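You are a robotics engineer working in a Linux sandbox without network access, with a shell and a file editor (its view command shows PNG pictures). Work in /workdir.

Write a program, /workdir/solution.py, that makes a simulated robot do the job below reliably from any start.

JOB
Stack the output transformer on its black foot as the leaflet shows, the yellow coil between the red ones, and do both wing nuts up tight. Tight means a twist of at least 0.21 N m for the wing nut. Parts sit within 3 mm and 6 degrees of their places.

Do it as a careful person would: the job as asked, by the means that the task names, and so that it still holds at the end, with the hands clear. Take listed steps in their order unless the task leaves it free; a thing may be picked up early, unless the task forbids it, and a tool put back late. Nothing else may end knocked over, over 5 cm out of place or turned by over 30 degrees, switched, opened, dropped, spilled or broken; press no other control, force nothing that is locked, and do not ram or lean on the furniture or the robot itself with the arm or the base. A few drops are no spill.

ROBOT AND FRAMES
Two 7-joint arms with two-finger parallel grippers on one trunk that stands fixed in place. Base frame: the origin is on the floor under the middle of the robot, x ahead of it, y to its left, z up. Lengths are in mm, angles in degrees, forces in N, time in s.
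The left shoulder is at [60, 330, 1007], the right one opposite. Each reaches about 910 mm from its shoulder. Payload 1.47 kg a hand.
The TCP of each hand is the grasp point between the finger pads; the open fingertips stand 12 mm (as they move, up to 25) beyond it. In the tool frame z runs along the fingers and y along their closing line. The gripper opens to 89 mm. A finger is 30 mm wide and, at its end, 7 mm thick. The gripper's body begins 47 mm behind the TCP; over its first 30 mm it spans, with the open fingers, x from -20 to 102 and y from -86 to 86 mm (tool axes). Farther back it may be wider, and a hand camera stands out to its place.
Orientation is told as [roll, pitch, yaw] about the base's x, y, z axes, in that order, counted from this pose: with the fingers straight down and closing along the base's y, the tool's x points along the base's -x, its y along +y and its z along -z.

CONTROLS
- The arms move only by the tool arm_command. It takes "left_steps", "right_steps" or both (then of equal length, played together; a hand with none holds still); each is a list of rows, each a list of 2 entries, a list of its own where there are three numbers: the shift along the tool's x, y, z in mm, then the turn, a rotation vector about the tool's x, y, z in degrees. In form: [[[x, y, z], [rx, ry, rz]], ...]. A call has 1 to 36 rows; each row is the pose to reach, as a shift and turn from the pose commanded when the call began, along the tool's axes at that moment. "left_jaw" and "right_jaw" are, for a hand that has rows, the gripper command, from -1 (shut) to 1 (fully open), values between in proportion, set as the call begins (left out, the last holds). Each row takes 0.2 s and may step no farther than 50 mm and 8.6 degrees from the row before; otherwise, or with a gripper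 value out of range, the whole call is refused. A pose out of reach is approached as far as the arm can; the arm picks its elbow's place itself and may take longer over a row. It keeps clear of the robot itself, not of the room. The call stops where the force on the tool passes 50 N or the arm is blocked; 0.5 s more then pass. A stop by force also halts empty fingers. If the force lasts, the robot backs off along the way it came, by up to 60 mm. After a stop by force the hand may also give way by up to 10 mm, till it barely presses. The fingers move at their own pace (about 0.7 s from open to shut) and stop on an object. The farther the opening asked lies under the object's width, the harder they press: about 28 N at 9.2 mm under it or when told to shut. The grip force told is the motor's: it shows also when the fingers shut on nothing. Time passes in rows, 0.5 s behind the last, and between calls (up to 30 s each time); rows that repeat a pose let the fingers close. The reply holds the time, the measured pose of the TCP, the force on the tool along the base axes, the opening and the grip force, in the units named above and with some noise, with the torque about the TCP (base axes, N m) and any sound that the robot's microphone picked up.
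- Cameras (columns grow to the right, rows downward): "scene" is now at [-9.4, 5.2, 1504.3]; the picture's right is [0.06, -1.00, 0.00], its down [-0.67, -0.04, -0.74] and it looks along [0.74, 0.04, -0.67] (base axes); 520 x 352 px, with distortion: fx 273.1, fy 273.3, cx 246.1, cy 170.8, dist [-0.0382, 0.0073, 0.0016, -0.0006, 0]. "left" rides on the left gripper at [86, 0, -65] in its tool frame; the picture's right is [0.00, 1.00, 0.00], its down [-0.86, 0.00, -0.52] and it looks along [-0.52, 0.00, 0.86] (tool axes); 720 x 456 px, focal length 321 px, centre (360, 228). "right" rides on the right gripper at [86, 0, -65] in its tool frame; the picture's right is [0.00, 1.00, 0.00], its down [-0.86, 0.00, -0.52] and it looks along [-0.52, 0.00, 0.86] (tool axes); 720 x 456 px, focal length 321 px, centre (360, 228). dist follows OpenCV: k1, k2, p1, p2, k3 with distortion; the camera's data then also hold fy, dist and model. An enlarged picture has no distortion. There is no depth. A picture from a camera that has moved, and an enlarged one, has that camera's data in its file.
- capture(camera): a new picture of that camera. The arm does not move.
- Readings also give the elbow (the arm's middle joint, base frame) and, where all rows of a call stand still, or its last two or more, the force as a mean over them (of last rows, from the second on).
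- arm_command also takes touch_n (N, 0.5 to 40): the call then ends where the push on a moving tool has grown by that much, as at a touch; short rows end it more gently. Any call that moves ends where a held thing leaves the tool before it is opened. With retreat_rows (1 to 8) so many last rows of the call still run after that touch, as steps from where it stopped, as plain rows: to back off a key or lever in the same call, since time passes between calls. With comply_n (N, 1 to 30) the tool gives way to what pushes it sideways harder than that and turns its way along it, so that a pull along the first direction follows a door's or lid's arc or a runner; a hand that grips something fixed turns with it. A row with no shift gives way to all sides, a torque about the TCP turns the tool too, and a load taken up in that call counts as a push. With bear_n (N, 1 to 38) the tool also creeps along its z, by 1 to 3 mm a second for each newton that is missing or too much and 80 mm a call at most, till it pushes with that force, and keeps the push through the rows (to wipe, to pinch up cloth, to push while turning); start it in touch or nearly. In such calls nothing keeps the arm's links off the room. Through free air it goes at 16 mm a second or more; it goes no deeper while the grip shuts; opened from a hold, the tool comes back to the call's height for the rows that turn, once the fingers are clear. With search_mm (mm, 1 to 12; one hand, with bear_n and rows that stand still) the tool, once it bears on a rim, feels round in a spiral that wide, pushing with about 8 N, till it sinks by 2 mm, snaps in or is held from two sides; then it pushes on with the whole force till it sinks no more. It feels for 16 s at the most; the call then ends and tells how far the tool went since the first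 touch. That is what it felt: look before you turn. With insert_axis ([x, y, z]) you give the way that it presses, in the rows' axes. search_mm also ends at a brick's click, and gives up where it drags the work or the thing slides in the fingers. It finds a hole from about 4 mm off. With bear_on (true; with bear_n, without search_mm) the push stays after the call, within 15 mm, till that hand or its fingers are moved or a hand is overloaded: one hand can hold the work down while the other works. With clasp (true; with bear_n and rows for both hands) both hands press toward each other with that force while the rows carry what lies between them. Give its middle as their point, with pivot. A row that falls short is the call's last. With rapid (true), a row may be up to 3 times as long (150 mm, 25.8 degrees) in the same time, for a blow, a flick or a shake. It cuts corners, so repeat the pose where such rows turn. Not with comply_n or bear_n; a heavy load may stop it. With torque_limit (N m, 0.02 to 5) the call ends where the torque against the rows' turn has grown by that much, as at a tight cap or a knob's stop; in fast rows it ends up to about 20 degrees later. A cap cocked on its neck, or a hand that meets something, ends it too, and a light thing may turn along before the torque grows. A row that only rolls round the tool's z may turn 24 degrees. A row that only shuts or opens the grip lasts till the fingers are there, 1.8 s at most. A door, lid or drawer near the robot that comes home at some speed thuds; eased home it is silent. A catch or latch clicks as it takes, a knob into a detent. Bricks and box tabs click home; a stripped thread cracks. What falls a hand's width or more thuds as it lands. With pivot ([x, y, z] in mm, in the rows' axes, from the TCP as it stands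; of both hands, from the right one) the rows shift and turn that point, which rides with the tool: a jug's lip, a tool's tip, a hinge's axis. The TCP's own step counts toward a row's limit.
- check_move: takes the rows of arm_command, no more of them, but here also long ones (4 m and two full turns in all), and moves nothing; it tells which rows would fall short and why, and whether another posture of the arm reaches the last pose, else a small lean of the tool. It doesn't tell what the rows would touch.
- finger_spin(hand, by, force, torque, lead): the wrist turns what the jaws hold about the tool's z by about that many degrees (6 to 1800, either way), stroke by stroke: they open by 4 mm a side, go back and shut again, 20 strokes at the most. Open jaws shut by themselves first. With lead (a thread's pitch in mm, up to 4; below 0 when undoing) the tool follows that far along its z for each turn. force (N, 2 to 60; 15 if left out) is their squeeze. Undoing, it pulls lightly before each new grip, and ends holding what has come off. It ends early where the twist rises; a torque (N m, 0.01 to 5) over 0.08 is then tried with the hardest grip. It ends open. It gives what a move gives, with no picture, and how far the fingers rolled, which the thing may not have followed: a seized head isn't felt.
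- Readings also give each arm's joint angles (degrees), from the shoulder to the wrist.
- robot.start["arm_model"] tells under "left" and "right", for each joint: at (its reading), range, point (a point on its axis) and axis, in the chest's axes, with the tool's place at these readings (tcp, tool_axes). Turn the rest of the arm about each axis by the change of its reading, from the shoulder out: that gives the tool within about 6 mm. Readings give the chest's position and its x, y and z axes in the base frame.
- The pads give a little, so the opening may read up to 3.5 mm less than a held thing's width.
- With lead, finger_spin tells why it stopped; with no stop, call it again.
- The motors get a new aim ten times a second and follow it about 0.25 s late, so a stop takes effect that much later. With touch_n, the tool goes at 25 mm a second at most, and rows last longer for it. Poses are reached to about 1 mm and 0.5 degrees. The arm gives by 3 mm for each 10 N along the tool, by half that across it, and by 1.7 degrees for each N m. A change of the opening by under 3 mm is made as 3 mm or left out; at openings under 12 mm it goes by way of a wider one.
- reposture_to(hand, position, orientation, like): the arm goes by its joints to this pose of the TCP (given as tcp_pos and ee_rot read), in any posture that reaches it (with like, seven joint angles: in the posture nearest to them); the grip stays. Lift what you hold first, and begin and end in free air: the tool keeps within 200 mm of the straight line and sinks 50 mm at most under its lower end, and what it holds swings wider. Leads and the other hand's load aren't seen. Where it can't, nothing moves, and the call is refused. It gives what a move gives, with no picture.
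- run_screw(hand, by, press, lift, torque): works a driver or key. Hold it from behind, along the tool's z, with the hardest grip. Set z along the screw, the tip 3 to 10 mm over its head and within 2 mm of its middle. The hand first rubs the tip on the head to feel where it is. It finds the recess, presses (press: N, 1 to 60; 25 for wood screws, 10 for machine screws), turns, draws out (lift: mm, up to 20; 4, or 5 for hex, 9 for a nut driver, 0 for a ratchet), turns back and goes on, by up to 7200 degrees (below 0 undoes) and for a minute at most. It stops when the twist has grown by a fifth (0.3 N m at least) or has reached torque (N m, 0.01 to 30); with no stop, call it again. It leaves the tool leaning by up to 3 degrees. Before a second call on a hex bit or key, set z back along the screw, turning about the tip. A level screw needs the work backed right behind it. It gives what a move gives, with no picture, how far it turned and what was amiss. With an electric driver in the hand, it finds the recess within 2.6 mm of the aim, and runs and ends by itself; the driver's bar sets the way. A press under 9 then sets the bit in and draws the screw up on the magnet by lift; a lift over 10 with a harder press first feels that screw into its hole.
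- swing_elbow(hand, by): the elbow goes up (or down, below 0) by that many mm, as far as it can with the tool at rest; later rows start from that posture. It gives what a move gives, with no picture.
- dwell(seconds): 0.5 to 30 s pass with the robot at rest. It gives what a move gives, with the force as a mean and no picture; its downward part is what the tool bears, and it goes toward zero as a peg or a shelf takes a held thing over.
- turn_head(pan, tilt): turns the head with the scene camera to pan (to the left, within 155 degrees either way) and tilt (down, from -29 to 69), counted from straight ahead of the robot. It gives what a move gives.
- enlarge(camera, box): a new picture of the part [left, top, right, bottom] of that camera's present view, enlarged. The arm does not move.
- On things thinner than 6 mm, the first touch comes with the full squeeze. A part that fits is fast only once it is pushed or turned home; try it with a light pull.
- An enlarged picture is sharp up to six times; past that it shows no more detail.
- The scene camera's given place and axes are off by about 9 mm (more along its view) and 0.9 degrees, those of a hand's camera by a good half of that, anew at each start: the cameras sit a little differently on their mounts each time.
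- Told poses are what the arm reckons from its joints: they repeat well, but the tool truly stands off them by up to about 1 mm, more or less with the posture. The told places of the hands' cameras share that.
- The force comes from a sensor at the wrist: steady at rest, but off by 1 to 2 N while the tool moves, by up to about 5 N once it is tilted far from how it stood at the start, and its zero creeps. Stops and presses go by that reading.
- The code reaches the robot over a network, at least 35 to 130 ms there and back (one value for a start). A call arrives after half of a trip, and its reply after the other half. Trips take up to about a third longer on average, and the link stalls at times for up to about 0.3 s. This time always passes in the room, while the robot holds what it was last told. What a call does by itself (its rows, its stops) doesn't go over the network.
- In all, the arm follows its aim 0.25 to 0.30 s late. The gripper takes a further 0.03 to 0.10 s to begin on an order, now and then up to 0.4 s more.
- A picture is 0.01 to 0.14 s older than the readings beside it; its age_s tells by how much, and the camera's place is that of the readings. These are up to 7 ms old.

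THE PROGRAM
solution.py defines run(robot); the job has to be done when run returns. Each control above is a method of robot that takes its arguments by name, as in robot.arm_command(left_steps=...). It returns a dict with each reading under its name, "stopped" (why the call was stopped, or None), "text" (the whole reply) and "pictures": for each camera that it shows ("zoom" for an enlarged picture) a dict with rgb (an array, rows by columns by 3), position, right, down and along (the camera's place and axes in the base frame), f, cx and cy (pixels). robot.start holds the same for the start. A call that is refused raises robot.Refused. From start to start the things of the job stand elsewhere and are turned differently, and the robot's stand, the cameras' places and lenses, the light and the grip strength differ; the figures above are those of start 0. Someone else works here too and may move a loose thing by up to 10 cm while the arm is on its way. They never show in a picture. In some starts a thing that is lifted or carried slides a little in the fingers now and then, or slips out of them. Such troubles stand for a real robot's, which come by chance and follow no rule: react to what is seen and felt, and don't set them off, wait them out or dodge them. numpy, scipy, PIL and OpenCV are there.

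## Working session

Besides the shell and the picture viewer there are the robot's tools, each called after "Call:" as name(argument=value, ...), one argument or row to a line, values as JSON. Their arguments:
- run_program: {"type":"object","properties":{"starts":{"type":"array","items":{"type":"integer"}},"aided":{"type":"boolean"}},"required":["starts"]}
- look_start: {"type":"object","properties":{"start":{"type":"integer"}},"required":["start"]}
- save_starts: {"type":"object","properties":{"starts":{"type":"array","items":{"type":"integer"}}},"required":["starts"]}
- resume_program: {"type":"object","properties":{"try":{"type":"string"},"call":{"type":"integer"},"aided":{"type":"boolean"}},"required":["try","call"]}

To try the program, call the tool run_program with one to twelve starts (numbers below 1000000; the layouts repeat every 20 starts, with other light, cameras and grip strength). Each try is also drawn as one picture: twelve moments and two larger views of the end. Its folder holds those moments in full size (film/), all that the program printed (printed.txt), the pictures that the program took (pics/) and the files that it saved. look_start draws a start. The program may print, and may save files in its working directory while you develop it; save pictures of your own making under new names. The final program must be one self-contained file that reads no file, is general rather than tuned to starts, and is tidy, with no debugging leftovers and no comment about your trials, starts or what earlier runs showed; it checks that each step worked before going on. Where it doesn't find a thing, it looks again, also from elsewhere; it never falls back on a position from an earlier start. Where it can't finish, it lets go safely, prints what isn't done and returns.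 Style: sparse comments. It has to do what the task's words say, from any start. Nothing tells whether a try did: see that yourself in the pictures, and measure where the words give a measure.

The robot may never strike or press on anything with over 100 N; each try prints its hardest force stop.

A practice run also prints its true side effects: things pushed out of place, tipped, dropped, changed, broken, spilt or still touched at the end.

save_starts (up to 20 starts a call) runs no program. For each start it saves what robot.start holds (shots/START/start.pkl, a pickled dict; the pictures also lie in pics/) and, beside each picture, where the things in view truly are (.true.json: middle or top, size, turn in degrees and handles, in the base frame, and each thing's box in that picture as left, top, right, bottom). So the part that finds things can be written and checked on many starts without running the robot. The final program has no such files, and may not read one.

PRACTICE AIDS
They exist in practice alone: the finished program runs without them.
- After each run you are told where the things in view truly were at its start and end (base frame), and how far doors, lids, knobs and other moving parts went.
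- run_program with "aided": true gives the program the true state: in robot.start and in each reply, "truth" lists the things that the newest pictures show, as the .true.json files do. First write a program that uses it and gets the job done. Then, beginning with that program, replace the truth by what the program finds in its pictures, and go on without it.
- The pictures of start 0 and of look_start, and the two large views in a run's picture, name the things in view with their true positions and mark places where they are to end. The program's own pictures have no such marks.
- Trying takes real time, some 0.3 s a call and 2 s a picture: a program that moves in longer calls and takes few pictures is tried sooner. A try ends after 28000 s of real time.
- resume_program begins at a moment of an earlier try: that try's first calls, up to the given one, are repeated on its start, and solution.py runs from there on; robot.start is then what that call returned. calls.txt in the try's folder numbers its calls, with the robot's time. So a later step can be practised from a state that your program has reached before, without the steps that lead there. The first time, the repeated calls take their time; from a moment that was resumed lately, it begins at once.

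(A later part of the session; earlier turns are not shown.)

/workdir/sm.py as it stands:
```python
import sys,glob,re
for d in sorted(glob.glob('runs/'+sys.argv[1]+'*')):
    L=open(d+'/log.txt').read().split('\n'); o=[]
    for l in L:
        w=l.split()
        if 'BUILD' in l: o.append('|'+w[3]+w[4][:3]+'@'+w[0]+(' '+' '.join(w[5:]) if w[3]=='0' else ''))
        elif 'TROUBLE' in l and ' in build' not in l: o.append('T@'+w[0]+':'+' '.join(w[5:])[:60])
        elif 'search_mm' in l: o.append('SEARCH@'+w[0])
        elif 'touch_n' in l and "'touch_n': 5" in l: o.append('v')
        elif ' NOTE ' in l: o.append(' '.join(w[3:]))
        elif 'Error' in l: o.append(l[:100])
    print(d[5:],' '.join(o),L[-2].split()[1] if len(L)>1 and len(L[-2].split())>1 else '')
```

```bash
cd /workdir && python3 sm.py 023; ls runs/023_start0 | head -50; wc -l src/*.py
```

```text
023_start0 |0cor@13 cor1.23 red1.37 red1.40 yel1.31 bar1.43 cha1.25 col1.00 col1.11 str1.11 win0.94 v v v SEARCH@40 |1red@44 v |2yel@60 v |3red@76 T@83:stopped in row 18 (left hand): the held thing left the tool; v I(0.74,0) T@110:stopped in row 5 (right hand): the held thing left the tool; I(0.83,0) v |4bar@135 v v |5cha@158 v v SEARCH@178 |6col@182 v |7col@198 v |8str@212 v |9win@226 v |10win@240 v I(None) I(None) v I(None) I(None) v I(None) I(0.59,85) v T@322:the wing nut lies where it cannot be gripped I(0.61,78) T@331:the wing nut lies where it cannot be gripped v I(None) I(None) v I(0.59,8) T@370:the wing nut lies where it cannot be gripped I(0.70,66) T@379:the wing nut lies where it cannot be gripped I(0.66,76) T@388:the wing nut lies where it cannot be gripped I(0.74,9) T@397:the wing nut lies where it cannot be gripped I(0.72,75) T@406:the wing nut lies where it cannot be gripped v I(None) I(None)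 v I(0.52,7) T@445:the wing nut lies where it cannot be gripped I(0.65,75) T@454:the wing nut lies where it cannot be gripped v I(None) I(None) v I(0.63,5) T@493:the wing nut lies where it cannot be gripped I(0.71,68) T@502:the wing nut lies where it cannot be gripped I(0.57,34) T@511:the wing nut lies where it cannot be gripped I(0.76,67) T@520:the wing nut lies where it cannot be gripped I(0.68,74) T@529:the wing nut lies where it cannot be gripped 1036s
023_start3 |0cor@13 cor1.09 red1.25 red1.40 yel1.17 bar1.35 cha1.39 col1.05 col1.08 str1.08 win1.02 win0.91 v v |1red@36 T@43:stopped in row 11 (left hand): the held thing left the tool; I(0.79,0) v |2yel@68 T@75:stopped in row 8 (left hand): the held thing left the tool;  I(0.97,0) PUT I(0.98,0) v v |3red@129 v v |4bar@154 v |5cha@168 v v |6col@191 v |7col@205 v SEARCH@216 |8str@220 v |9win@234 v |10win@248 T@255:stopped in row 11 (right hand): the held thing left the tool I(0.80,1) v |11up@280 R R t t t t t T t T T T 898s
calls.txt
film
film.png
fits.pkl
log.txt
pics
printed.txt
solution.py
state013.pkl
state044.pkl
state060.pkl
state076.pkl
state135.pkl
state158.pkl
state182.pkl
state198.pkl
state212.pkl
state226.pkl
state240.pkl
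z005.png
z006.png
z008.png
z011.png
z012.png
z020.png
z022.png
z024.png
z030.png
z032.png
z037.png
z044.png
z046.png
z052.png
z054.png
z060.png
z062.png
z068.png
z070.png
z076.png
z078.png
z095.png
z097.png
z099.png
z101.png
z103.png
z105.png
z117.png
z119.png
z121.png
z123.png
  170 src/1_geo.py
  164 src/2_parts.py
  334 src/3_see.py
  196 src/4_hand.py
  278 src/5_bench.py
  450 src/6_job.py
 1592 total
```

```bash
cd /workdir && tail -60 runs/023_start0/log.txt
```

```text
467 888s    > l 5 {'left_jaw': 1.0} [686.0, 31.6, 893.9] [0.0, 0.0, -130.3] F [-0.1, 0.5, 0.3] Tz 0.0 w 88.7 
469 891s    > l 13 {'left_jaw': 1.0} [685.7, 31.7, 893.9] [0.1, 0.2, 154.4] F [-0.2, 0.4, 0.1] Tz 0.01 w 88.7 
471 894s    > l 13 {'left_jaw': 1.0} [686.3, 30.2, 893.4] [0.1, -0.1, 79.5] F [-0.5, 0.1, 0.3] Tz 0.0 w 88.7 
472 894s      lying wing nut [686.  32. 762.] 0.45[687.9 4.3 773.4 y68.7 t21.8] 0.45[707.6 9.8 775.6 y-161.7 t68.9] [468, 470, 472]
472 894s   NOTE I(None)
473 902s    > l 4 {'left_jaw': 1.0} [651.4, 24.9, 894.6] [0.1, 0.1, 77.8] F [-0.1, 0.4, 0.4] Tz 0.0 w 88.7 
475 906s    > l 13 {'left_jaw': 1.0} [651.3, 25.2, 893.7] [0.1, -0.1, 152.6] F [-0.2, 0.6, 0.0] Tz 0.0 w 88.7 
477 909s    > l 13 {'left_jaw': 1.0} [651.5, 25.1, 894.2] [0.1, 0.0, -132.1] F [-0.2, 0.6, 0.3] Tz 0.0 w 88.7 
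478 909s      lying wing nut [651.  26. 762.] 0.32[669.4 15.5 755.5 y-43.2 t69.9] 0.32[663.2 36.7 755.5 y131.6 t69.0] [474, 476, 478]
478 909s   NOTE I(None)
479 917s    > l 8 {'left_jaw': 1.0} [565.4, 267.0, 986.2] [0.0, 0.0, -149.4] F [-0.6, 0.8, 0.1] Tz 0.01 w 88.7 
480 920s    > r 12 {'right_jaw': -0.64} [566.1, -51.2, 800.8] [0.3, 0.0, -179.8] F [0.2, 0.4, 0.1] Tz -0.02 w 16.3 
481 923s    > r 17 {'touch_n': 5.0} [566.4, -50.8, 782.6] [0.2, 0.0, -179.9] F [-0.5, -0.7, 0.5] Tz -0.02 w 16.3 stopped in row 10 (right hand): the force on the tool changed by as much as was asked; the commanded pose now lies on the row's line, as far along as the tool got
482 924s    > r 2  [566.4, -51.4, 802.6] [0.2, 0.0, -179.9] F [-0.3, 0.1, 0.0] Tz -0.03 w 16.3 
482 924s   felt 757.1
483 925s    > r 4  [565.8, -51.0, 908.7] [0.2, 0.1, -179.8] F [0.1, -0.1, -0.4] Tz -0.03 w 16.3 
484 927s    > r 4 {'right_jaw': 1.0} [634.4, -51.7, 969.7] [-0.2, 15.1, -179.8] F [-0.4, -0.2, 0.8] Tz -0.01 w 88.7 
486 929s    > r 8 {'right_jaw': 1.0} [674.9, -51.0, 910.4] [-0.2, 0.1, 130.2] F [-0.1, 0.0, -0.3] Tz -0.02 w 88.7 
487 929s      fit foot [695.4 -50.0 757.3 y90.1 t0.0] 0.97 z485
487 929s      fit foot [695.4 -50.0 757.3 y90.1 t0.0] 0.95 z485
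488 931s    > r 4 {'right_jaw': 1.0} [656.3, -15.1, 895.4] [-0.1, 0.1, 132.9] F [-0.4, 0.0, 0.2] Tz -0.02 w 88.7 
490 934s    > r 13 {'right_jaw': 1.0} [656.6, -14.6, 895.7] [0.2, 0.1, -152.0] F [-0.2, -0.2, 0.3] Tz -0.02 w 88.7 
492 937s    > r 13 {'right_jaw': 1.0} [656.4, -15.3, 895.6] [-0.1, -0.1, -76.9] F [0.0, -0.4, 0.2] Tz -0.02 w 88.7 
493 937s      lying wing nut [657. -14. 762.] 0.63[676.6 -26.3 775.0 y-92.7 t5.4] 0.55[667.8 -11.4 787.5 y13.5 t81.6] [489, 491, 493]
493 937s   NOTE I(0.63,5)
493 937s TROUBLE in rearrange the wing nut lies where it cannot be gripped
494 946s    > r 4  [656.3, -15.0, 920.3] [-0.1, -0.1, -76.9] F [-0.4, -0.3, -0.7] Tz -0.02 w 88.7 
495 949s    > r 11 {'right_jaw': 1.0} [676.2, -27.3, 929.2] [-0.1, 0.1, -153.5] F [-0.4, -0.4, -0.4] Tz -0.03 w 88.7 
497 953s    > r 12 {'right_jaw': 1.0} [655.1, -5.2, 894.8] [0.0, 0.0, -76.3] F [0.0, -0.5, 0.0] Tz -0.02 w 88.7 
499 956s    > r 13 {'right_jaw': 1.0} [655.6, -5.2, 895.6] [-0.1, 0.1, -151.3] F [-0.3, -0.2, 0.0] Tz -0.02 w 88.7 
501 959s    > r 13 {'right_jaw': 1.0} [655.7, -4.9, 895.7] [0.0, 0.0, 133.6] F [-0.2, -0.2, 0.2] Tz -0.03 w 88.7 
502 959s      lying wing nut [656.  -4. 762.] 0.71[673.4 -27.1 762.4 y88.3 t67.9] 0.64[670.4 -22.9 759.8 y40.9 t76.7] [498, 500, 502]
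502 959s   NOTE I(0.71,68)
502 959s TROUBLE in rearrange the wing nut lies where it cannot be gripped
503 968s    > r 4  [655.8, -5.5, 920.6] [0.0, -0.1, 133.6] F [-0.3, -0.1, -0.3] Tz -0.03 w 88.7 
504 971s    > r 11 {'right_jaw': 1.0} [677.2, -27.4, 914.5] [0.0, 0.1, -154.0] F [0.1, -0.2, -0.3] Tz -0.03 w 88.7 
506 974s    > r 12 {'right_jaw': 1.0} [653.2, -6.4, 895.6] [0.0, -0.1, 133.6] F [-0.1, -0.5, -0.2] Tz -0.03 w 88.7 
508 978s    > r 13 {'right_jaw': 1.0} [653.2, -6.0, 895.6] [0.0, 0.2, -151.2] F [-0.2, 0.3, 0.0] Tz -0.02 w 88.7 
510 981s    > r 13 {'right_jaw': 1.0} [653.7, -5.7, 895.6] [0.2, 0.2, -76.3] F [0.0, 0.0, 0.0] Tz -0.02 w 88.7 
511 981s      lying wing nut [654.  -5. 762.] 0.57[675.8 -12.5 780.2 y73.8 t34.4] 0.54[673.3 -14.5 775.8 y-107.7 t22.9] [507, 509, 511]
511 981s   NOTE I(0.57,34)
511 981s TROUBLE in rearrange the wing nut lies where it cannot be gripped
512 990s    > r 4  [653.5, -6.3, 920.6] [0.2, 0.2, -76.3] F [-0.5, -0.3, -0.1] Tz -0.03 w 88.7 
513 993s    > r 11 {'right_jaw': 1.0} [675.0, -15.0, 933.4] [0.0, 0.1, -153.0] F [-0.5, 0.0, -0.2] Tz -0.02 w 88.7 
515 996s    > r 12 {'right_jaw': 1.0} [654.9, -14.1, 895.3] [0.1, -0.1, 133.1] F [-0.3, 0.0, -0.2] Tz -0.03 w 88.7 
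517 1000s    > r 13 {'right_jaw': 1.0} [654.9, -14.5, 895.1] [0.0, 0.0, -152.0] F [-0.2, -0.2, -0.6] Tz -0.02 w 88.7 
519 1003s    > r 13 {'right_jaw': 1.0} [655.5, -14.0, 895.8] [0.1, -0.1, -76.9] F [-0.2, 0.0, -0.2] Tz -0.03 w 88.7 
520 1003s      lying wing nut [656. -13. 762.] 0.76[673.7 -27.6 762.1 y80.3 t67.4] 0.74[670.1 -15.0 781.1 y33.8 t75.5] [516, 518, 520]
520 1003s   NOTE I(0.76,67)
520 1003s TROUBLE in rearrange the wing nut lies where it cannot be gripped
521 1011s    > r 4  [655.7, -13.8, 920.1] [0.1, -0.1, -77.0] F [-0.1, 0.2, -0.4] Tz -0.03 w 88.7 
522 1014s    > r 11 {'right_jaw': 1.0} [677.6, -28.4, 913.3] [-0.1, -0.2, -153.9] F [-0.2, -0.3, 0.3] Tz -0.02 w 88.7 
524 1018s    > r 12 {'right_jaw': 1.0} [651.1, -5.1, 895.4] [0.0, -0.2, 133.9] F [-0.2, -0.3, -0.1] Tz -0.02 w 88.7 
526 1021s    > r 13 {'right_jaw': 1.0} [651.6, -5.2, 895.8] [0.0, 0.0, -151.3] F [-0.1, -0.4, -0.2] Tz -0.02 w 88.7 
528 1024s    > r 13 {'right_jaw': 1.0} [650.9, -4.7, 895.0] [0.1, 0.1, -76.1] F [-0.2, -0.4, -0.2] Tz -0.02 w 88.7 
529 1024s      lying wing nut [652.  -4. 762.] 0.68[667.8 -10.6 787.4 y34.4 t74.1] 0.56[668.4 -11.6 783.7 y126.5 t75.1] [525, 527, 529]
529 1024s   NOTE I(0.68,74)
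529 1024s TROUBLE in rearrange the wing nut lies where it cannot be gripped
530 1033s    > r 4  [651.1, -4.9, 920.3] [0.1, 0.1, -76.1] F [-0.1, -0.2, -0.1] Tz -0.03 w 88.7 
531 1036s    > r 10 {'right_jaw': 1.0} [568.9, -373.4, 987.9] [0.1, -0.1, -147.3] F [-0.1, -0.2, -0.4] Tz -0.02 w 88.7 
```

```bash
cd /workdir && cat src/1_geo.py src/2_parts.py src/3_see.py
```

```text
"""Stacks the output transformer on its foot and does both wing nuts up."""
from copy import copy
from itertools import product

import cv2
import numpy as np
from numpy.linalg import inv, norm
from scipy.spatial.transform import Rotation

UP = np.array([0.0, 0.0, 1.0])


class Trouble(Exception):
    """A step did not work out."""


class Stuck(Exception):
    """The job can't be finished."""


# ---------------------------------------------------------------- poses

def turn(v):
    return Rotation.from_rotvec(v, degrees=True).as_matrix()


def turn_of(T):
    return Rotation.from_matrix(T[:3, :3]).as_rotvec(degrees=True)


def pose(p=(0, 0, 0), R=np.eye(3)):
    T = np.eye(4)
    T[:3, :3], T[:3, 3] = R, p
    return T


def step(x=0.0, y=0.0, z=0.0, rx=0.0, ry=0.0, rz=0.0):
    return pose((x, y, z), turn([rx, ry, rz]))


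def step_of(T):
    return np.r_[T[:3, 3], turn_of(T)]


def framed(p, axes):
    return pose(p, Rotation.from_matrix(np.transpose(axes)).as_matrix())


def apply(T, P):
    return np.asarray(P) @ T[:3, :3].T + T[:3, 3]


def unit(v):
    return v / norm(v, axis=-1, keepdims=True)


def yaw_of(T):
    return np.degrees(np.arctan2(-T[0, 1], T[1, 1]))


def tilt_of(T):
    return np.degrees(np.arccos(np.clip(T[2, 2], -1, 1)))


def level(T):
    return step(*T[:3, 3], rz=yaw_of(T))


def wrap(angle, period=360):
    return (angle + period / 2) % period - period / 2


def facing(T, yaw, symmetry):
    """Of the level poses that look alike, the one whose yaw is nearest to this."""
    return step(*T[:3, 3], rz=yaw + wrap(yaw_of(T) - yaw, symmetry))


def spread(span, pitch):
    n = int(round(span / pitch))
    return np.arange(-n, n + 1) * pitch


def lattice(x=0, y=0, z=0, rx=0, ry=0, rz=0):
    d = np.stack(np.meshgrid(x, y, z, rx, ry, rz, indexing='ij'), -1).reshape(-1, 6)
    T = np.tile(np.eye(4), (len(d), 1, 1))
    T[:, :3, 3], T[:, :3, :3] = d[:, :3], turn(d[:, 3:])
    return T


# ---------------------------------------------------------------- shapes

class Shape:
    """Points along a thing's edges, and the boxes and rods that it fills."""

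    def __init__(self):
        self.marks = np.zeros((0, 7))
        self.boxes, self.rods = [], []

    def line(self, a, b, n, radius=0.0):
        a, b = np.array(a, float), np.array(b, float)
        rows = [np.r_[a + t * (b - a), unit(b - a), radius] for t in (np.arange(n) + 0.5) / n]
        self.marks = np.vstack([self.marks, rows])

    def ring(self, x, y, z, r, n):
        a = (np.arange(n) + 0.5) * 2 * np.pi / n
        rows = [[x + r * c, y + r * s, z, -s, c, 0, 0] for c, s in zip(np.cos(a), np.sin(a))]
        self.marks = np.vstack([self.marks, rows])

    def rect(self, x, a, b, z, na, nb, cut=1.0):
        for k in (-1, 1):
            self.line((x - a + cut, k * b, z), (x + a - cut, k * b, z), na)
            self.line((x + k * a, cut - b, z), (x + k * a, b - cut, z), nb)

    def posts(self, x, a, b, z0, z1, n):
        for i in (-1, 1):
            for k in (-1, 1):
                self.line((x + i * a, k * b, z0), (x + i * a, k * b, z1), n)

    def flanks(self, x, r, z0, z1, n):
        for k in (-1, 1):
            self.line((x, 0, z0), (x, 0, z1), n, k * r)

    def box(self, a, b):
        self.boxes.append((np.minimum(a, b), np.maximum(a, b)))

    def rod(self, x, y, r, z0, z1):
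        self.rods.append((x, y, r, z0, z1))


class Body:
    """A shape at a pose."""

    def __init__(self, shape, T):
        self.shape, self.T = shape, T

    def outline(self, eye):
        """Edge points and their directions in the body's frame, as seen from eye."""
        P, D, radius = np.split(self.shape.marks, (3, 6), axis=1)
        return P + radius * unit(np.cross(D, P - apply(inv(self.T), eye)) + 1e-9), D

    @property
    def points(self):
        return apply(self.T, self.shape.marks[:, :3])

    @property
    def bottom(self):
        return (np.array(self.shape.boxes) * self.T[2, :3]).min(1).sum(1).min() + self.T[2, 3]

    def contains(self, P, grow):
        Q, boxes = apply(inv(self.T), P)[:, None], np.array(self.shape.boxes)
        return ((Q > boxes[:, 0] - grow) & (Q < boxes[:, 1] + grow)).all(2).any()

    def hides(self, eye, P, grow):
        o = apply(inv(self.T), eye)
        d = apply(inv(self.T), P) - o
        d[abs(d) < 1e-9] = 1e-9
        out = np.zeros(len(P), bool)
        for lo, hi in self.shape.boxes:
            a, b = (lo - grow - o) / d, (hi + grow - o) / d
            out |= np.maximum(np.minimum(a, b).max(1), 0) < np.minimum(np.maximum(a, b).min(1), 1)
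        for x, y, r, z0, z1 in self.shape.rods:
            e, dd = o[:2] - (x, y), (d[:, :2] ** 2).sum(1)
            mid = -d[:, :2] @ e / dd
            half = np.sqrt(np.maximum(mid ** 2 - (e @ e - (r + grow) ** 2) / dd, 0))
            a, b = (z0 - grow - o[2]) / d[:, 2], (z1 + grow - o[2]) / d[:, 2]
            enter = np.maximum(np.maximum(mid - half, np.minimum(a, b)), 0)
            out |= enter < np.minimum(np.minimum(mid + half, np.maximum(a, b)), 1)
        return out


# ---------------------------------------------------------------- the parts
# Frames: origin at the bottom's middle, x along the foot's length, z up. Sizes in mm.

STUD_X, STUD_TOP, POCKET_Z = 54.0, 103.0, 4.0
BOARD_HALF, BOARD_THICK = np.array([400.0, 140.0]), 12.0


def foot_shape():
    s = Shape()
    s.rect(0, 42.0, 16.1, 10.7, 16, 6, 2)
    s.rect(0, 40.65, 14.75, 10.7, 8, 3, 3)
    for k in (-1, 1):
        s.line((-34, k * 39.85, 3.55), (34, k * 39.85, 3.55), 12)
        s.line((-34, k * 39.85, 0), (34, k * 39.85, 0), 12)
        s.line((-40, k * 16.1, 3.55), (40, k * 16.1, 3.55), 8)
        s.flanks(k * STUD_X, 2.96, 10, STUD_TOP - 20, 20)
        s.ring(k * STUD_X, 0, STUD_TOP + 0.1, 1.98, 12)
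        s.rod(k * STUD_X, 0, 2.96, 0, STUD_TOP - 1)
        s.rod(k * STUD_X, 0, 5.5, 0, 7.5)
    s.box((-75, -40, 0), (75, 40, 3.55))
    s.box((-42, -16.1, 0), (42, 16.1, POCKET_Z))
    for k in (-1, 1):
        s.box((-42, k * 14.8, 0), (42, k * 16.1, 10.7))
        s.box((k * 40.7, -16.1, 0), (k * 42, 16.1, 10.7))
    return s


def core_shape():
    s = Shape()
    for x, a, n in ((0, 12.56, 8), (31.75, 6.2, 4), (-31.75, 6.2, 4)):
        s.rect(x, a, 12.41, 50.8, n, 8)
        s.posts(x, a, 12.41, 14.6, 48.8, 6)
        s.box((x - a, -12.41, 0), (x + a, 12.41, 50.8))
    for i in (-1, 1):
        for k in (-1, 1):
            s.line((i * 13.6, k * 12.41, 12.62), (i * 24.5, k * 12.41, 12.62), 3)
    s.rect(0, 37.94, 12.41, 0, 4, 4)
    s.box((-37.94, -12.41, 0), (37.94, 12.41, 12.62))
    return s


def coil_shape():
    s = Shape()
    s.rect(0, 24.72, 27.02, 12.09, 12, 12, 5.5)
    s.rect(0, 13.23, 13.05, 12.09, 10, 10)
    s.rect(0, 24.72, 27.02, 0, 5, 5, 6)
    s.box((-24.72, -27.02, 0), (24.72, 27.02, 12.09))
    return s


def bar_shape():
    s = Shape()
    s.rect(0, 37.91, 12.32, 12.58, 20, 10)
    s.rect(0, 37.91, 12.32, 0.12, 8, 5)
    s.posts(0, 37.91, 12.32, 1, 11.5, 3)
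    s.box((-37.91, -12.32, 0.12), (37.91, 12.32, 12.58))
    return s


def channel_shape():
    s = Shape()
    s.rect(0, 66.76, 16.42, 11.86, 28, 10)
    for k in (-1, 1):
        s.ring(k * STUD_X, 0, 11.86, 3.73, 16)
        s.line((-64.7, k * 16.42, 0), (64.7, k * 16.42, 0), 10)
    s.posts(0, 66.76, 16.42, 1, 11, 3)
    s.box((-66.76, -16.42, 0), (66.76, 16.42, 11.86))
    return s


def strip_shape():
    s = Shape()
    s.rect(0, 66.92, 16.88, 3.6, 28, 10)
    s.rect(0, 66.92, 16.88, 0, 10, 5)
    for k in (-1, 1):
        s.ring(k * STUD_X, 0, 3.6, 3.68, 16)
        for x in (-18, 0, 18):
            s.ring(x, k * 9, 10.39, 2.19, 6)
            s.rod(x, k * 9, 2.19, 3.6, 10.39)
    s.box((-66.92, -16.88, 0), (66.92, 16.88, 3.6))
    return s


def sleeve_shape(outer=8.03, inner=3.5, height=13.94):
    s = Shape()
    s.ring(0, 0, height, outer, 32)
    s.ring(0, 0, height, inner, 20)
    s.ring(0, 0, 0, outer, 24)
    s.flanks(0, outer, 1, height - 1, 5)
    s.rod(0, 0, outer, 0, height)
    return s


def nut_shape():
    s = sleeve_shape(6.8, 3.3, 8.95)
    wing = [(7.15, 2.48), (11.85, 3.87), (16.42, 10.88), (15.48, 16.84), (11, 17.33), (8.02, 12.77)]
    for e in (-1, 1):
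        for y in (-1.25, 1.25):
            for (x0, z0), (x1, z1), n in zip(wing, wing[1:], (2, 3, 3, 2, 4)):
                s.line((e * x0, y, z0), (e * x1, y, z1), n)
        for x0, x1, z0, z1 in ((6, 10, 3.5, 11), (9, 12.5, 4.8, 14), (12, 15.7, 10, 16.3)):
            s.box((e * x0, -1.25, z0), (e * x1, 1.25, z1))
    return s


def tip_z(width):
    """How far the fingertips stand beyond the TCP."""
    return np.sqrt(55 ** 2 - (width / 2 - 8.9) ** 2) - 30.04


def finger_bulk(width):
    s, tip = Shape(), tip_z(width)
    for k in (-1, 1):
        for x, thick, back, front in ((12.5, 7.5, 9, 0), (15.5, 7.5, 45, 3), (9, 14, 45, 7), (16, 26, 90, 38)):
            s.box((-x, k * (width / 2 + 0.7), tip - back), (x, k * (width / 2 + thick), tip - front))
    return s


def gripper_bulk(width):
    """The fingers and, with room to spare, the knuckles, the camera and the wrist."""
    s, side = finger_bulk(width), 69 + width / 4
    s.box((-24, -side, -130), (29, side, tip_z(width) - 57))
    s.box((29, -50, -130), (107, 50, -55))
    s.box((-58, -58, -330), (58, 58, -73))
    return s


def finger_edges():
    """Outline of the fully open fingers, in the tool's frame."""
    s = Shape()
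    for k in (-1, 1):
        s.line((-14.49, k * 44.35, -14), (-14.57, k * 44.35, 7), 10)
        s.line((-11, k * 44.35, 10.55), (10, k * 44.35, 10.63), 12)
        s.line((15.37, k * 47.3, 10.13), (15.37, k * 50.7, 10.13), 8)
        s.line((16.07, k * 51.21, -3), (16.03, k * 51.21, 7), 10)
    return s


class Kind:
    """half: footprint; tint: mean and spread of its colour against the board's (see tints);
    low: where the fingertips end, over its bottom; stand: how high a rest may hold it."""

    def __init__(self, name, shape, half, height, tint, low=1.3, stand=0.0, hole=0.0, symmetry=180):
        self.name, self.shape, self.half, self.height = name, shape, half, height
        self.tint, self.low, self.stand, self.hole, self.symmetry = tint, low, stand, hole, symmetry
        self.width = 2 * half[1]
        self.small = half[0] < 20


IRON = ((-0.6, -0.19, -0.24), (0.4, 0.07, 0.08))
FOOT = Kind('foot', foot_shape(), (75, 40), 3.55, ((-0.9, -0.17, -0.2), (0.6, 0.07, 0.08)))
CORE = Kind('core', core_shape(), (38, 12.7), 50.8, IRON, low=16)
RED = Kind('red coil', coil_shape(), (24.7, 27), 12.1, ((-1.2, 0.95, -0.08), (0.7, 0.35, 0.3)), hole=10)
YELLOW = Kind('yellow coil', coil_shape(), (24.7, 27), 12.1, ((0, 0.05, 1.3), (0.5, 0.15, 0.4)), hole=10)
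BAR = Kind('bar', bar_shape(), (38, 12.7), 12.7, IRON, low=0.5, stand=8)
CHANNEL = Kind('channel', channel_shape(), (66.8, 16.5), 11.9, ((0.2, -0.21, -0.22), (0.4, 0.07, 0.08)),
               low=0.5, stand=5)
COLLAR = Kind('collar', sleeve_shape(), (8, 8), 13.94, ((0.42, -0.15, -0.17), (0.25, 0.07, 0.08)),
              low=2, symmetry=30)
STRIP = Kind('strip', strip_shape(), (66.9, 17), 3.6, ((-0.55, 0.18, 0.02), (0.45, 0.09, 0.11)),
             low=-5, stand=8)
NUT = Kind('wing nut', nut_shape(), (13, 6.8), 8.95, ((0, 0.04, 0.6), (0.8, 0.16, 0.28)), low=1.5)


# ---------------------------------------------------------------- fitting shapes to pictures

FIRM = 0.15
LENS_PRIOR = (np.eye(4), [5, 5, 8, 0.5, 0.5, 0.5])
MOUNT = framed((86, 0, -65), [(0, 1, 0), (-0.856, 0, -0.517), (-0.517, 0, 0.856)])


class View:
    """A picture; lens.T corrects the told place of its camera."""

    def __init__(self, picture, lens, width=None):
        self.rgb, self.lens = picture['rgb'], lens
        self.f, self.centre = picture['f'], np.array([picture['cx'], picture['cy']])
        self.size = np.array(self.rgb.shape[1::-1])
        self.told = framed(picture['position'], [picture[k] for k in ('right', 'down', 'along')])
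        self.tool = self.told @ inv(MOUNT)
        self.fingers = [] if width is None else [Body(finger_bulk(width), self.tool)]
        self.blurred = {}

    @property
    def camera(self):
        return self.told @ self.lens.T

    def project(self, P):
        Q = apply(inv(self.camera), P)
        return self.centre + self.f * Q[..., :2] / np.maximum(Q[..., 2:], 1), Q[..., 2]

    def sample(self, uv, blur):
        blur = min((0.8, 1.6, 3.2, 6.4), key=lambda b: abs(np.log(b / blur)))
        if blur not in self.blurred:
            self.blurred[blur] = np.sqrt(cv2.GaussianBlur(self.rgb.astype('f4'), (0, 0), blur) + 4)
        rows = (uv - 0.5).astype('f4').reshape(-1, uv.shape[-2], 2)
        out = [cv2.remap(self.blurred[blur], rows[i:i + 30000], None, cv2.INTER_LINEAR,
                         borderMode=cv2.BORDER_REPLICATE) for i in range(0, len(rows), 30000)]
        return np.concatenate(out).reshape(*uv.shape[:-1], 3)

    def hidden(self):
        """The pixels that the fingers may cover."""
        mask = np.zeros(self.rgb.shape[:2], 'u1')
        for body in self.fingers:
            for lo, hi in body.shape.boxes:
                uv = self.project(apply(body.T, list(product(*zip(lo, hi)))))[0]
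                cv2.fillConvexPoly(mask, cv2.convexHull(np.clip(uv, -9999, 9999).astype('i4')), 1)
        return mask > 0

    def visible(self, body, others):
        eye = self.camera[:3, 3]
        P, D = body.outline(eye)
        W = apply(body.T, P)
        uv, depth = self.project(W)
        ok = (depth > 15) & (uv > 4).all(1) & (uv < self.size - 4).all(1)
        ok &= norm(np.cross(D @ body.T[:3, :3].T, unit(W - eye)), axis=1) > 0.2
        ok &= ~body.hides(eye, W, -0.2)
        for other in self.fingers + list(others):
            if other is not body:
                ok &= ~other.hides(eye, W, 0.4)
        return P[ok], D[ok]

    def edges(self, body, others, reach):
        """Each visible point, the plane of sight through the edge found near it, and its pixel size."""
        P, D = self.visible(body, others)
        if len(P) == 0:
            return P, D, np.zeros(0), np.zeros(0)
        uv, depth = self.project(apply(body.T, P))
        t = unit(self.project(apply(body.T, P + 0.1 * D))[0] - uv)
        n, scale = t[:, ::-1] * (1, -1), self.f / depth
        pitch = np.maximum(reach * scale / 10, 0.4)
        across = (np.arange(-12, 13) * pitch[:, None])[:, None, :, None] * n[:, None, None]
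        along = (np.linspace(-1, 1, 5) * np.maximum(0.35 * scale, 1.5)[:, None])[:, :, None, None]
        blur = max(np.median(pitch), 0.8)
        profile = self.sample(uv[:, None, None] + across + along * t[:, None, None], blur).mean(1)
        g = norm(profile[:, 2:] - profile[:, :-2], axis=2) / (2 * pitch[:, None]) * max(blur, 1.2)
        peak = (g[:, 1:-1] >= g[:, :-2]) & (g[:, 1:-1] > g[:, 2:])
        worth = np.sqrt(g[:, 1:-1]) * peak * np.exp(-0.5 * (np.arange(-10, 11) / 7) ** 2)
        i, j = np.arange(len(P)), worth.argmax(1) + 1
        a, b, c = g[i, j - 1], g[i, j], g[i, j + 1]
        off = (j - 11 + 0.5 * (a - c) / np.minimum(a - 2 * b + c, -1e-6)) * pitch
        ray = np.c_[(uv + off[:, None] * n - self.centre) / self.f, np.ones(len(P))]
        planes = unit(np.cross(ray, np.c_[t, np.zeros(len(P))]))
        return P, planes, 1 / scale, b * (worth.max(1) > 0)

    def contrast(self, body, others, steps, blur_mm):
        """Summed edge strength along the outline, for each step away from the body's pose."""
        P, D = self.visible(body, others)
        if len(P) < 6:
            return np.zeros(len(steps))
        keep = slice(None, None, len(P) // 120 + 1)
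        T = body.T @ steps
        W, D = (np.einsum('aij,nj->ani', T[:, :3, :3], v[keep]) for v in (P, D))
        uv, depth = self.project(W + T[:, None, :3, 3])
        blur = max(blur_mm * self.f / np.median(depth), 0.8)
        n = unit(self.project(W + T[:, None, :3, 3] + 0.1 * D)[0] - uv + 1e-9)[..., ::-1] * (blur, -blur)
        g = norm(self.sample(uv + n, blur) - self.sample(uv - n, blur), axis=-1)
        return (g / (g + 0.7)).mean(1) * len(P)


def snap(views, body, others, steps, blur_mm):
    body.T = body.T @ steps[sum(v.contrast(body, others, steps, blur_mm) for v in views).argmax()]


def refine(sights, priors, others=(), reaches=(2, 1.2, 0.7, 0.5)):
    """Moves the bodies (or lenses) in priors, {body: (pose, spread)}, till the outlines of the
    (view, body) sights lie on the pictures' edges. Gives the share of points that then do."""
    slot = {body: slice(6 * i, 6 * i + 6) for i, body in enumerate(priors)}
    stiffness = np.concatenate([1 / np.square(sd, dtype=float) for _, sd in priors.values()])
    for reach in reaches:
        found = [view.edges(body, others, reach) for view, body in sights]
        for _ in range(3):
            H = np.diag(stiffness)
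            b = stiffness * np.concatenate([step_of(inv(T) @ k.T) for k, (T, _) in priors.items()])
            hits = 0
            for (view, body), (P, planes, pixel, strength) in zip(sights, found):
                M = inv(view.camera) @ body.T
                Q, own = apply(M, P), planes @ M[:3, :3]
                miss = (Q * planes).sum(1)
                J = np.zeros((len(P), len(b)))
                if body in slot:
                    J[:, slot[body]] = np.c_[own, np.radians(np.cross(P, own))]
                if view.lens in slot:
                    J[:, slot[view.lens]] = -np.c_[planes, np.radians(np.cross(Q, planes))]
                firm = np.clip((strength - 0.05) / FIRM, 0, 1)
                soft = np.maximum(reach / 3, 0.7 * pixel)
                weight = firm / (1 + (miss / soft) ** 2) ** 2 / (0.2 + pixel) ** 2
                H, b = H + J.T @ (J * weight[:, None]), b + J.T @ (weight * miss)
                hits += firm[abs(miss) < np.maximum(0.22, 0.6 * pixel)].sum()
            move = -np.linalg.solve(H, b)
            for body in priors:
                body.T = body.T @ step(*move[slot[body]])
    return hits / max(sum(len(f[0]) for f in found), 20)


def calibrate(views, fingers):
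    """Finds how the camera sits on its mount from close-ups of the open fingers."""
    lens = views[0].lens
    lens.T = np.eye(4)
    shifts = lattice(spread(15, 1.5), spread(15, 1.5), spread(24, 1.5))
    steps = MOUNT @ inv(shifts) @ inv(MOUNT)
    lens.T = shifts[sum(v.contrast(fingers, (), steps, 1.0) for v in views).argmax()]
    prior = {lens: LENS_PRIOR}
    return refine([(v, fingers) for v in views], prior, reaches=(3, 2, 1.2, 0.7, 0.5))


# ---------------------------------------------------------------- finding things

def tints(rgb):
    """Logarithms of green, of red over green and of green over blue."""
    r, g, b = np.moveaxis(np.log(cv2.GaussianBlur(rgb.astype('f4'), (0, 0), 0.6) + 3), -1, 0)
    return np.dstack([g, r - g, g - b])


def against_board(rgb):
    """Tints less those of the tan board, or None if no board shows."""
    t = tints(rgb)
    tan = (t[..., 0] > 4.2) & (abs(t[..., 1] - 0.2) < 0.15) & (abs(t[..., 2] - 0.28) < 0.16)
    tan = cv2.erode((tan & (t[..., 1] + t[..., 2] > 0.26)).astype('u1'), np.ones((5, 5)))
    count, label, stats, _ = cv2.connectedComponentsWithStats(tan)
    if count < 2 or stats[1:, -1].max() < 300:
        return None
    return t - np.median(t[label == 1 + stats[1:, -1].argmax()], axis=0)


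def find_board(picture):
    """How much of the board the head camera sees, and its rough pose; its size tells its height."""
    t = tints(picture['rgb'])
    K = np.array([[picture['f'], 0, picture['cx']], [0, picture['fy'], picture['cy']], [0, 0, 1]])
    eye, axes = np.array(picture['position']), np.array([picture[k] for k in ('right', 'down', 'along')])
    found = []
    for tan in product((0.12, 0.17, 0.22, 0.27, 0.32), (0.18, 0.23, 0.28, 0.33, 0.38)):
        mask = (t[..., 0] > 3.9) & (abs(t[..., 1:] - tan) < 0.1).all(-1)
        mask = cv2.morphologyEx(mask.astype('u1'), cv2.MORPH_OPEN, np.ones((3, 3)))
        for blob in cv2.findContours(mask, cv2.RETR_EXTERNAL, cv2.CHAIN_APPROX_NONE)[0]:
            if cv2.contourArea(blob) < 800:
                continue
            flat = cv2.undistortPoints(blob + 0.5, K, np.array(picture['dist'], float))[:, 0]
            rays = np.c_[flat, np.ones(len(flat))] @ axes
            ground = (1000 * rays[:, :2] / np.maximum(-rays[:, 2:], 0.05)).astype('f4')
            middle, (a, b), angle = cv2.minAreaRect(ground)
            scales = np.array([2, 2.05]) * BOARD_HALF / (max(a, b), min(a, b))
            place, fill = eye + scales.min() * np.r_[middle, -1000], cv2.contourArea(ground) / (a * b)
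            whole = scales.min() / scales.max()
            if fill > 0.7 and whole > 0.6 and norm(place[:2]) < 1000 and 500 < place[2] < 1100:
                found.append((fill + whole, whole, *place, (angle + 90 * (b > a)) % 180))
    if not found:
        return 0.0, None
    _, whole, x, y, z, yaw = np.median(sorted(found)[len(found) // 2:], axis=0)
    return whole, step(x, y, z, rz=yaw)


def fit_board(view, rough):
    """The board's pose from its long edges in a hand's picture."""
    t = against_board(view.rgb)
    if t is None:
        return None
    s = Shape()
    s.rect(0, *BOARD_HALF, 0, 100, 20, 4)
    board, view = Body(s, rough), copy(view)
    warmth = np.clip(1 - abs(t[..., 1] + t[..., 2]) / 0.44, 0, 1) * (t[..., 0] > -0.7)
    view.rgb, view.blurred = np.dstack([200 + 300 * warmth] * 3), {}
    snap([view], board, (), lattice(0, spread(48, 4), spread(60, 4), rz=spread(4, 1)), 3.0)
    snap([view], board, (), lattice(spread(90, 2)), 2.0)
    share = refine([(view, board)], {board: (rough, [50, 50, 50, 0.01, 0.01, 5])}, reaches=(10, 6, 3, 2))
    return level(board.T) if share > 0.4 else None


def spot(view, kind, board, most=5):
    """Rough poses where the picture shows a kind's colour in the shape of its footprint."""
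    t = against_board(view.rgb)
    if t is None:
        return []
    mean, sd = np.array(kind.tint)
    likeness = np.exp(-0.5 * (((t - mean) / sd) ** 2).sum(-1) ** 2 / 4)
    likeness[view.hidden()] = 0
    cell = 1.0 if kind.small else 2.0
    grid = np.meshgrid(spread(BOARD_HALF[0] + 130, cell), spread(BOARD_HALF[1] + 130, cell))
    P = apply(board, np.dstack([*grid, np.full(grid[0].shape, kind.stand + kind.height)]))
    plan = cv2.remap(likeness.astype('f4'), (view.project(P)[0] - 0.5).astype('f4'), None, cv2.INTER_LINEAR)
    a, b = kind.half
    x, y = np.meshgrid(*[spread(np.hypot(a, b) + 10, cell)] * 2)
    yaws = [0] if kind is COLLAR else np.arange(0, 180, 30 if kind.small else 7.5)
    scores = []
    for yaw in np.radians(yaws):
        u, v = abs(x * np.cos(yaw) + y * np.sin(yaw)), abs(y * np.cos(yaw) - x * np.sin(yaw))
        out = np.maximum(u - a, v - b)
        hole = np.maximum(u, v) < kind.hole
        inside, around = (out < -1) & ~hole, (out > 3) & (out < 10) | hole
        scores.append(cv2.filter2D(plan, -1, (inside / inside.sum() - around / around.sum()).astype('f4')))
    score, which = np.max(scores, 0), np.argmax(scores, 0)
    score[(abs(grid[0]) > BOARD_HALF[0]) | (abs(grid[1]) > BOARD_HALF[1])] *= 0.5
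    found = []
    while len(found) < most and score.max() > 0.18:
        i = np.unravel_index(score.argmax(), score.shape)
        found.append((score[i], step(*P[i] - UP * kind.height, rz=yaw_of(board) + yaws[which[i]])))
        score[norm(P - P[i], axis=-1) < max(min(a, b) * 1.5, a, 18)] = 0
    return found


def fit_standing(view, kind, body, others, span, rise):
    """Fits an upright thing that stands within span (sideways) and rise (in height) of its pose."""
    start = body.T = level(body.T)
    ray = inv(body.T)[:3, :3] @ (body.T[:3, 3] - view.camera[:3, 3])
    along_sight = [step(*ray * z / ray[2]) for z in spread(rise, 3)]
    pitch = max(span / 6, 0.7) if kind.small else max(span / 6, 1.2)
    turns = 0 if kind is COLLAR else spread(90, 7.5) if kind is NUT else spread(min(span, 9), 1.5)
    if kind.hole and span > 8:
        turns = np.r_[turns, turns + 90]
    steps = lattice(spread(span, pitch), spread(span, pitch), rz=turns)
    snap([view], body, others, np.concatenate([s @ steps for s in along_sight]), 0.7 * pitch)
    sd = [span, span, max(rise, 0.3 if kind.small else 1), 0.05, 0.05, 0.01 if kind is COLLAR else 10]
    prior = step(*body.T[:2, 3], start[2, 3], rz=yaw_of(body.T))
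    return refine([(view, body)], {body: (prior, sd)}, others, (1.5 * pitch, 1.5, 1, 0.7, 0.5))


def fit_held(view, kind, body, others):
    """Fits a part between the pads, where it may have slid or swung."""
    start = body.T
    span, pitch = (8, 1.0) if kind.small else (12, 1.5)
    swing = spread(21, 3) if kind.small else spread(16, 2)
    pivot = step(z=kind.height / 2)
    steps = pivot @ lattice(spread(span, pitch), 0, spread(span, pitch), ry=swing) @ inv(pivot)
    best, share = start, 0
    for wide in (False, True):
        body.T = start
        if wide:
            snap([view], body, others, steps, 0.7 * pitch)
        sd = [3, 0.3, 3, 0.4, 3, 1] if wide else [0.7, 0.3, 0.3, 0.4, 0.3, 1]
        sd[5] *= 0.01 if kind is COLLAR else 1
        got = refine([(view, body)], {body: (body.T, sd)}, others, (1.5, 1, 0.7, 0.5))
        if got > share + 0.06 * wide:
            best, share = body.T, got
    body.T = best
    return share


def attitudes(kind):
    """Turns that cover the ways in which a fallen part may lie."""
    yaws = np.arange(0, 360, 15 if kind.small else 6 if kind.half[0] < 50 else 4)
    pitches = [0] if kind is COLLAR else spread(30, 15) if kind.small else spread(10, 10)
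    angles = list(product(np.arange(0, 106, 15), pitches, yaws))
    return Rotation.from_euler('xyz', angles, degrees=True).as_matrix()


def apart(kind, A, B):
    """How far the middles and the axes of a part at two poses lie from each other."""
    a, b = (apply(T, (0, 0, kind.height / 2)) for T in (A, B))
    lengthwise = norm(np.cross(A[:3, 0], B[:3, 0])) * kind.half[0] * (kind is not COLLAR)
    return max(norm(a - b), lengthwise, norm(A[:3, 2] - B[:3, 2]) * max(kind.half[1], 12))


def guesses(view, kind, middle, span, most=12):
    """The distinct poses that fit best when the outline, in each attitude, slides over a level plane."""
    cell = 0.8 if kind.small else 1.6
    eye, n = view.camera[:3, 3], int(span / cell)
    axis = spread(span + 1.5 * np.hypot(kind.half[0], kind.height), cell)
    x, y = np.meshgrid(axis, axis)
    uv, depth = view.project(middle + np.dstack([x, y, 0 * x]))
    plan = view.sample(uv, cell * view.f / np.median(depth) / 2)
    gx, gy = (cv2.GaussianBlur(cv2.Sobel(plan, -1, *d), (0, 0), 0.7) / 2 for d in ((1, 0), (0, 1)))
    g = np.array([norm(gx * np.sin(a) - gy * np.cos(a), axis=-1) for a in np.arange(12) * np.pi / 12])
    g = np.maximum(g - 0.8 * np.roll(g, 6, 0), 0)
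    windows = np.lib.stride_tricks.sliding_window_view(g / (g + 0.7), (2 * n + 1,) * 2, (1, 2))
    found, picked = [], []
    for R in attitudes(kind):
        body = Body(kind.shape, pose(middle, R) @ step(z=-kind.height / 2))
        P, D = view.visible(body, ())
        if len(P) < 15:
            continue
        a, b = (apply(body.T, Q) - eye for Q in (P, P + D))
        a, b = (eye[:2] + Q[:, :2] * (middle[2] - eye[2]) / Q[:, 2:] for Q in (a, b))
        way = np.round(np.arctan2(*(b - a).T[::-1]) * 12 / np.pi).astype(int) % 12
        u, v = np.clip(np.round((a - middle[:2] - axis[0]) / cell).astype(int) - n, 0, windows.shape[1] - 1).T
        score = windows[way, v, u].mean(0)
        j, i = np.unravel_index(score.argmax(), score.shape)
        found.append((score.max() * len(P) ** 0.25, step((i - n) * cell, (j - n) * cell) @ body.T))
    for _, T in sorted(found, key=lambda f: -f[0]):
        if len(picked) < most and all(apart(kind, T, S) > 4 * cell for S in picked):
            picked.append(T)
    return picked


def fit_lying(views, kind, middle, others, span=30, rise=21):
    """Shares and poses, in any attitude, that several views give for a part near middle."""
    found = []
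    for view in views:
        for T in guesses(view, kind, middle, span):
            body = Body(kind.shape, T)
            ray = inv(T)[:3, :3] @ (T[:3, 3] - view.camera[:3, 3])
            along = np.array([step(*ray * z / (T[2, :3] @ ray)) for z in spread(rise, 1.5)])
            snap(views, body, others, along, 1.0 if kind.small else 1.8)
            prior = {body: (body.T, [5, 5, 5, 15, 15, 0.01 if kind is COLLAR else 15])}
            share = refine([(v, body) for v in views], prior, others, (3, 2.5, 2, 1.5, 1, 0.7, 0.5))
            found.append((share, body.T))
    return sorted(found, key=lambda f: -f[0])
```

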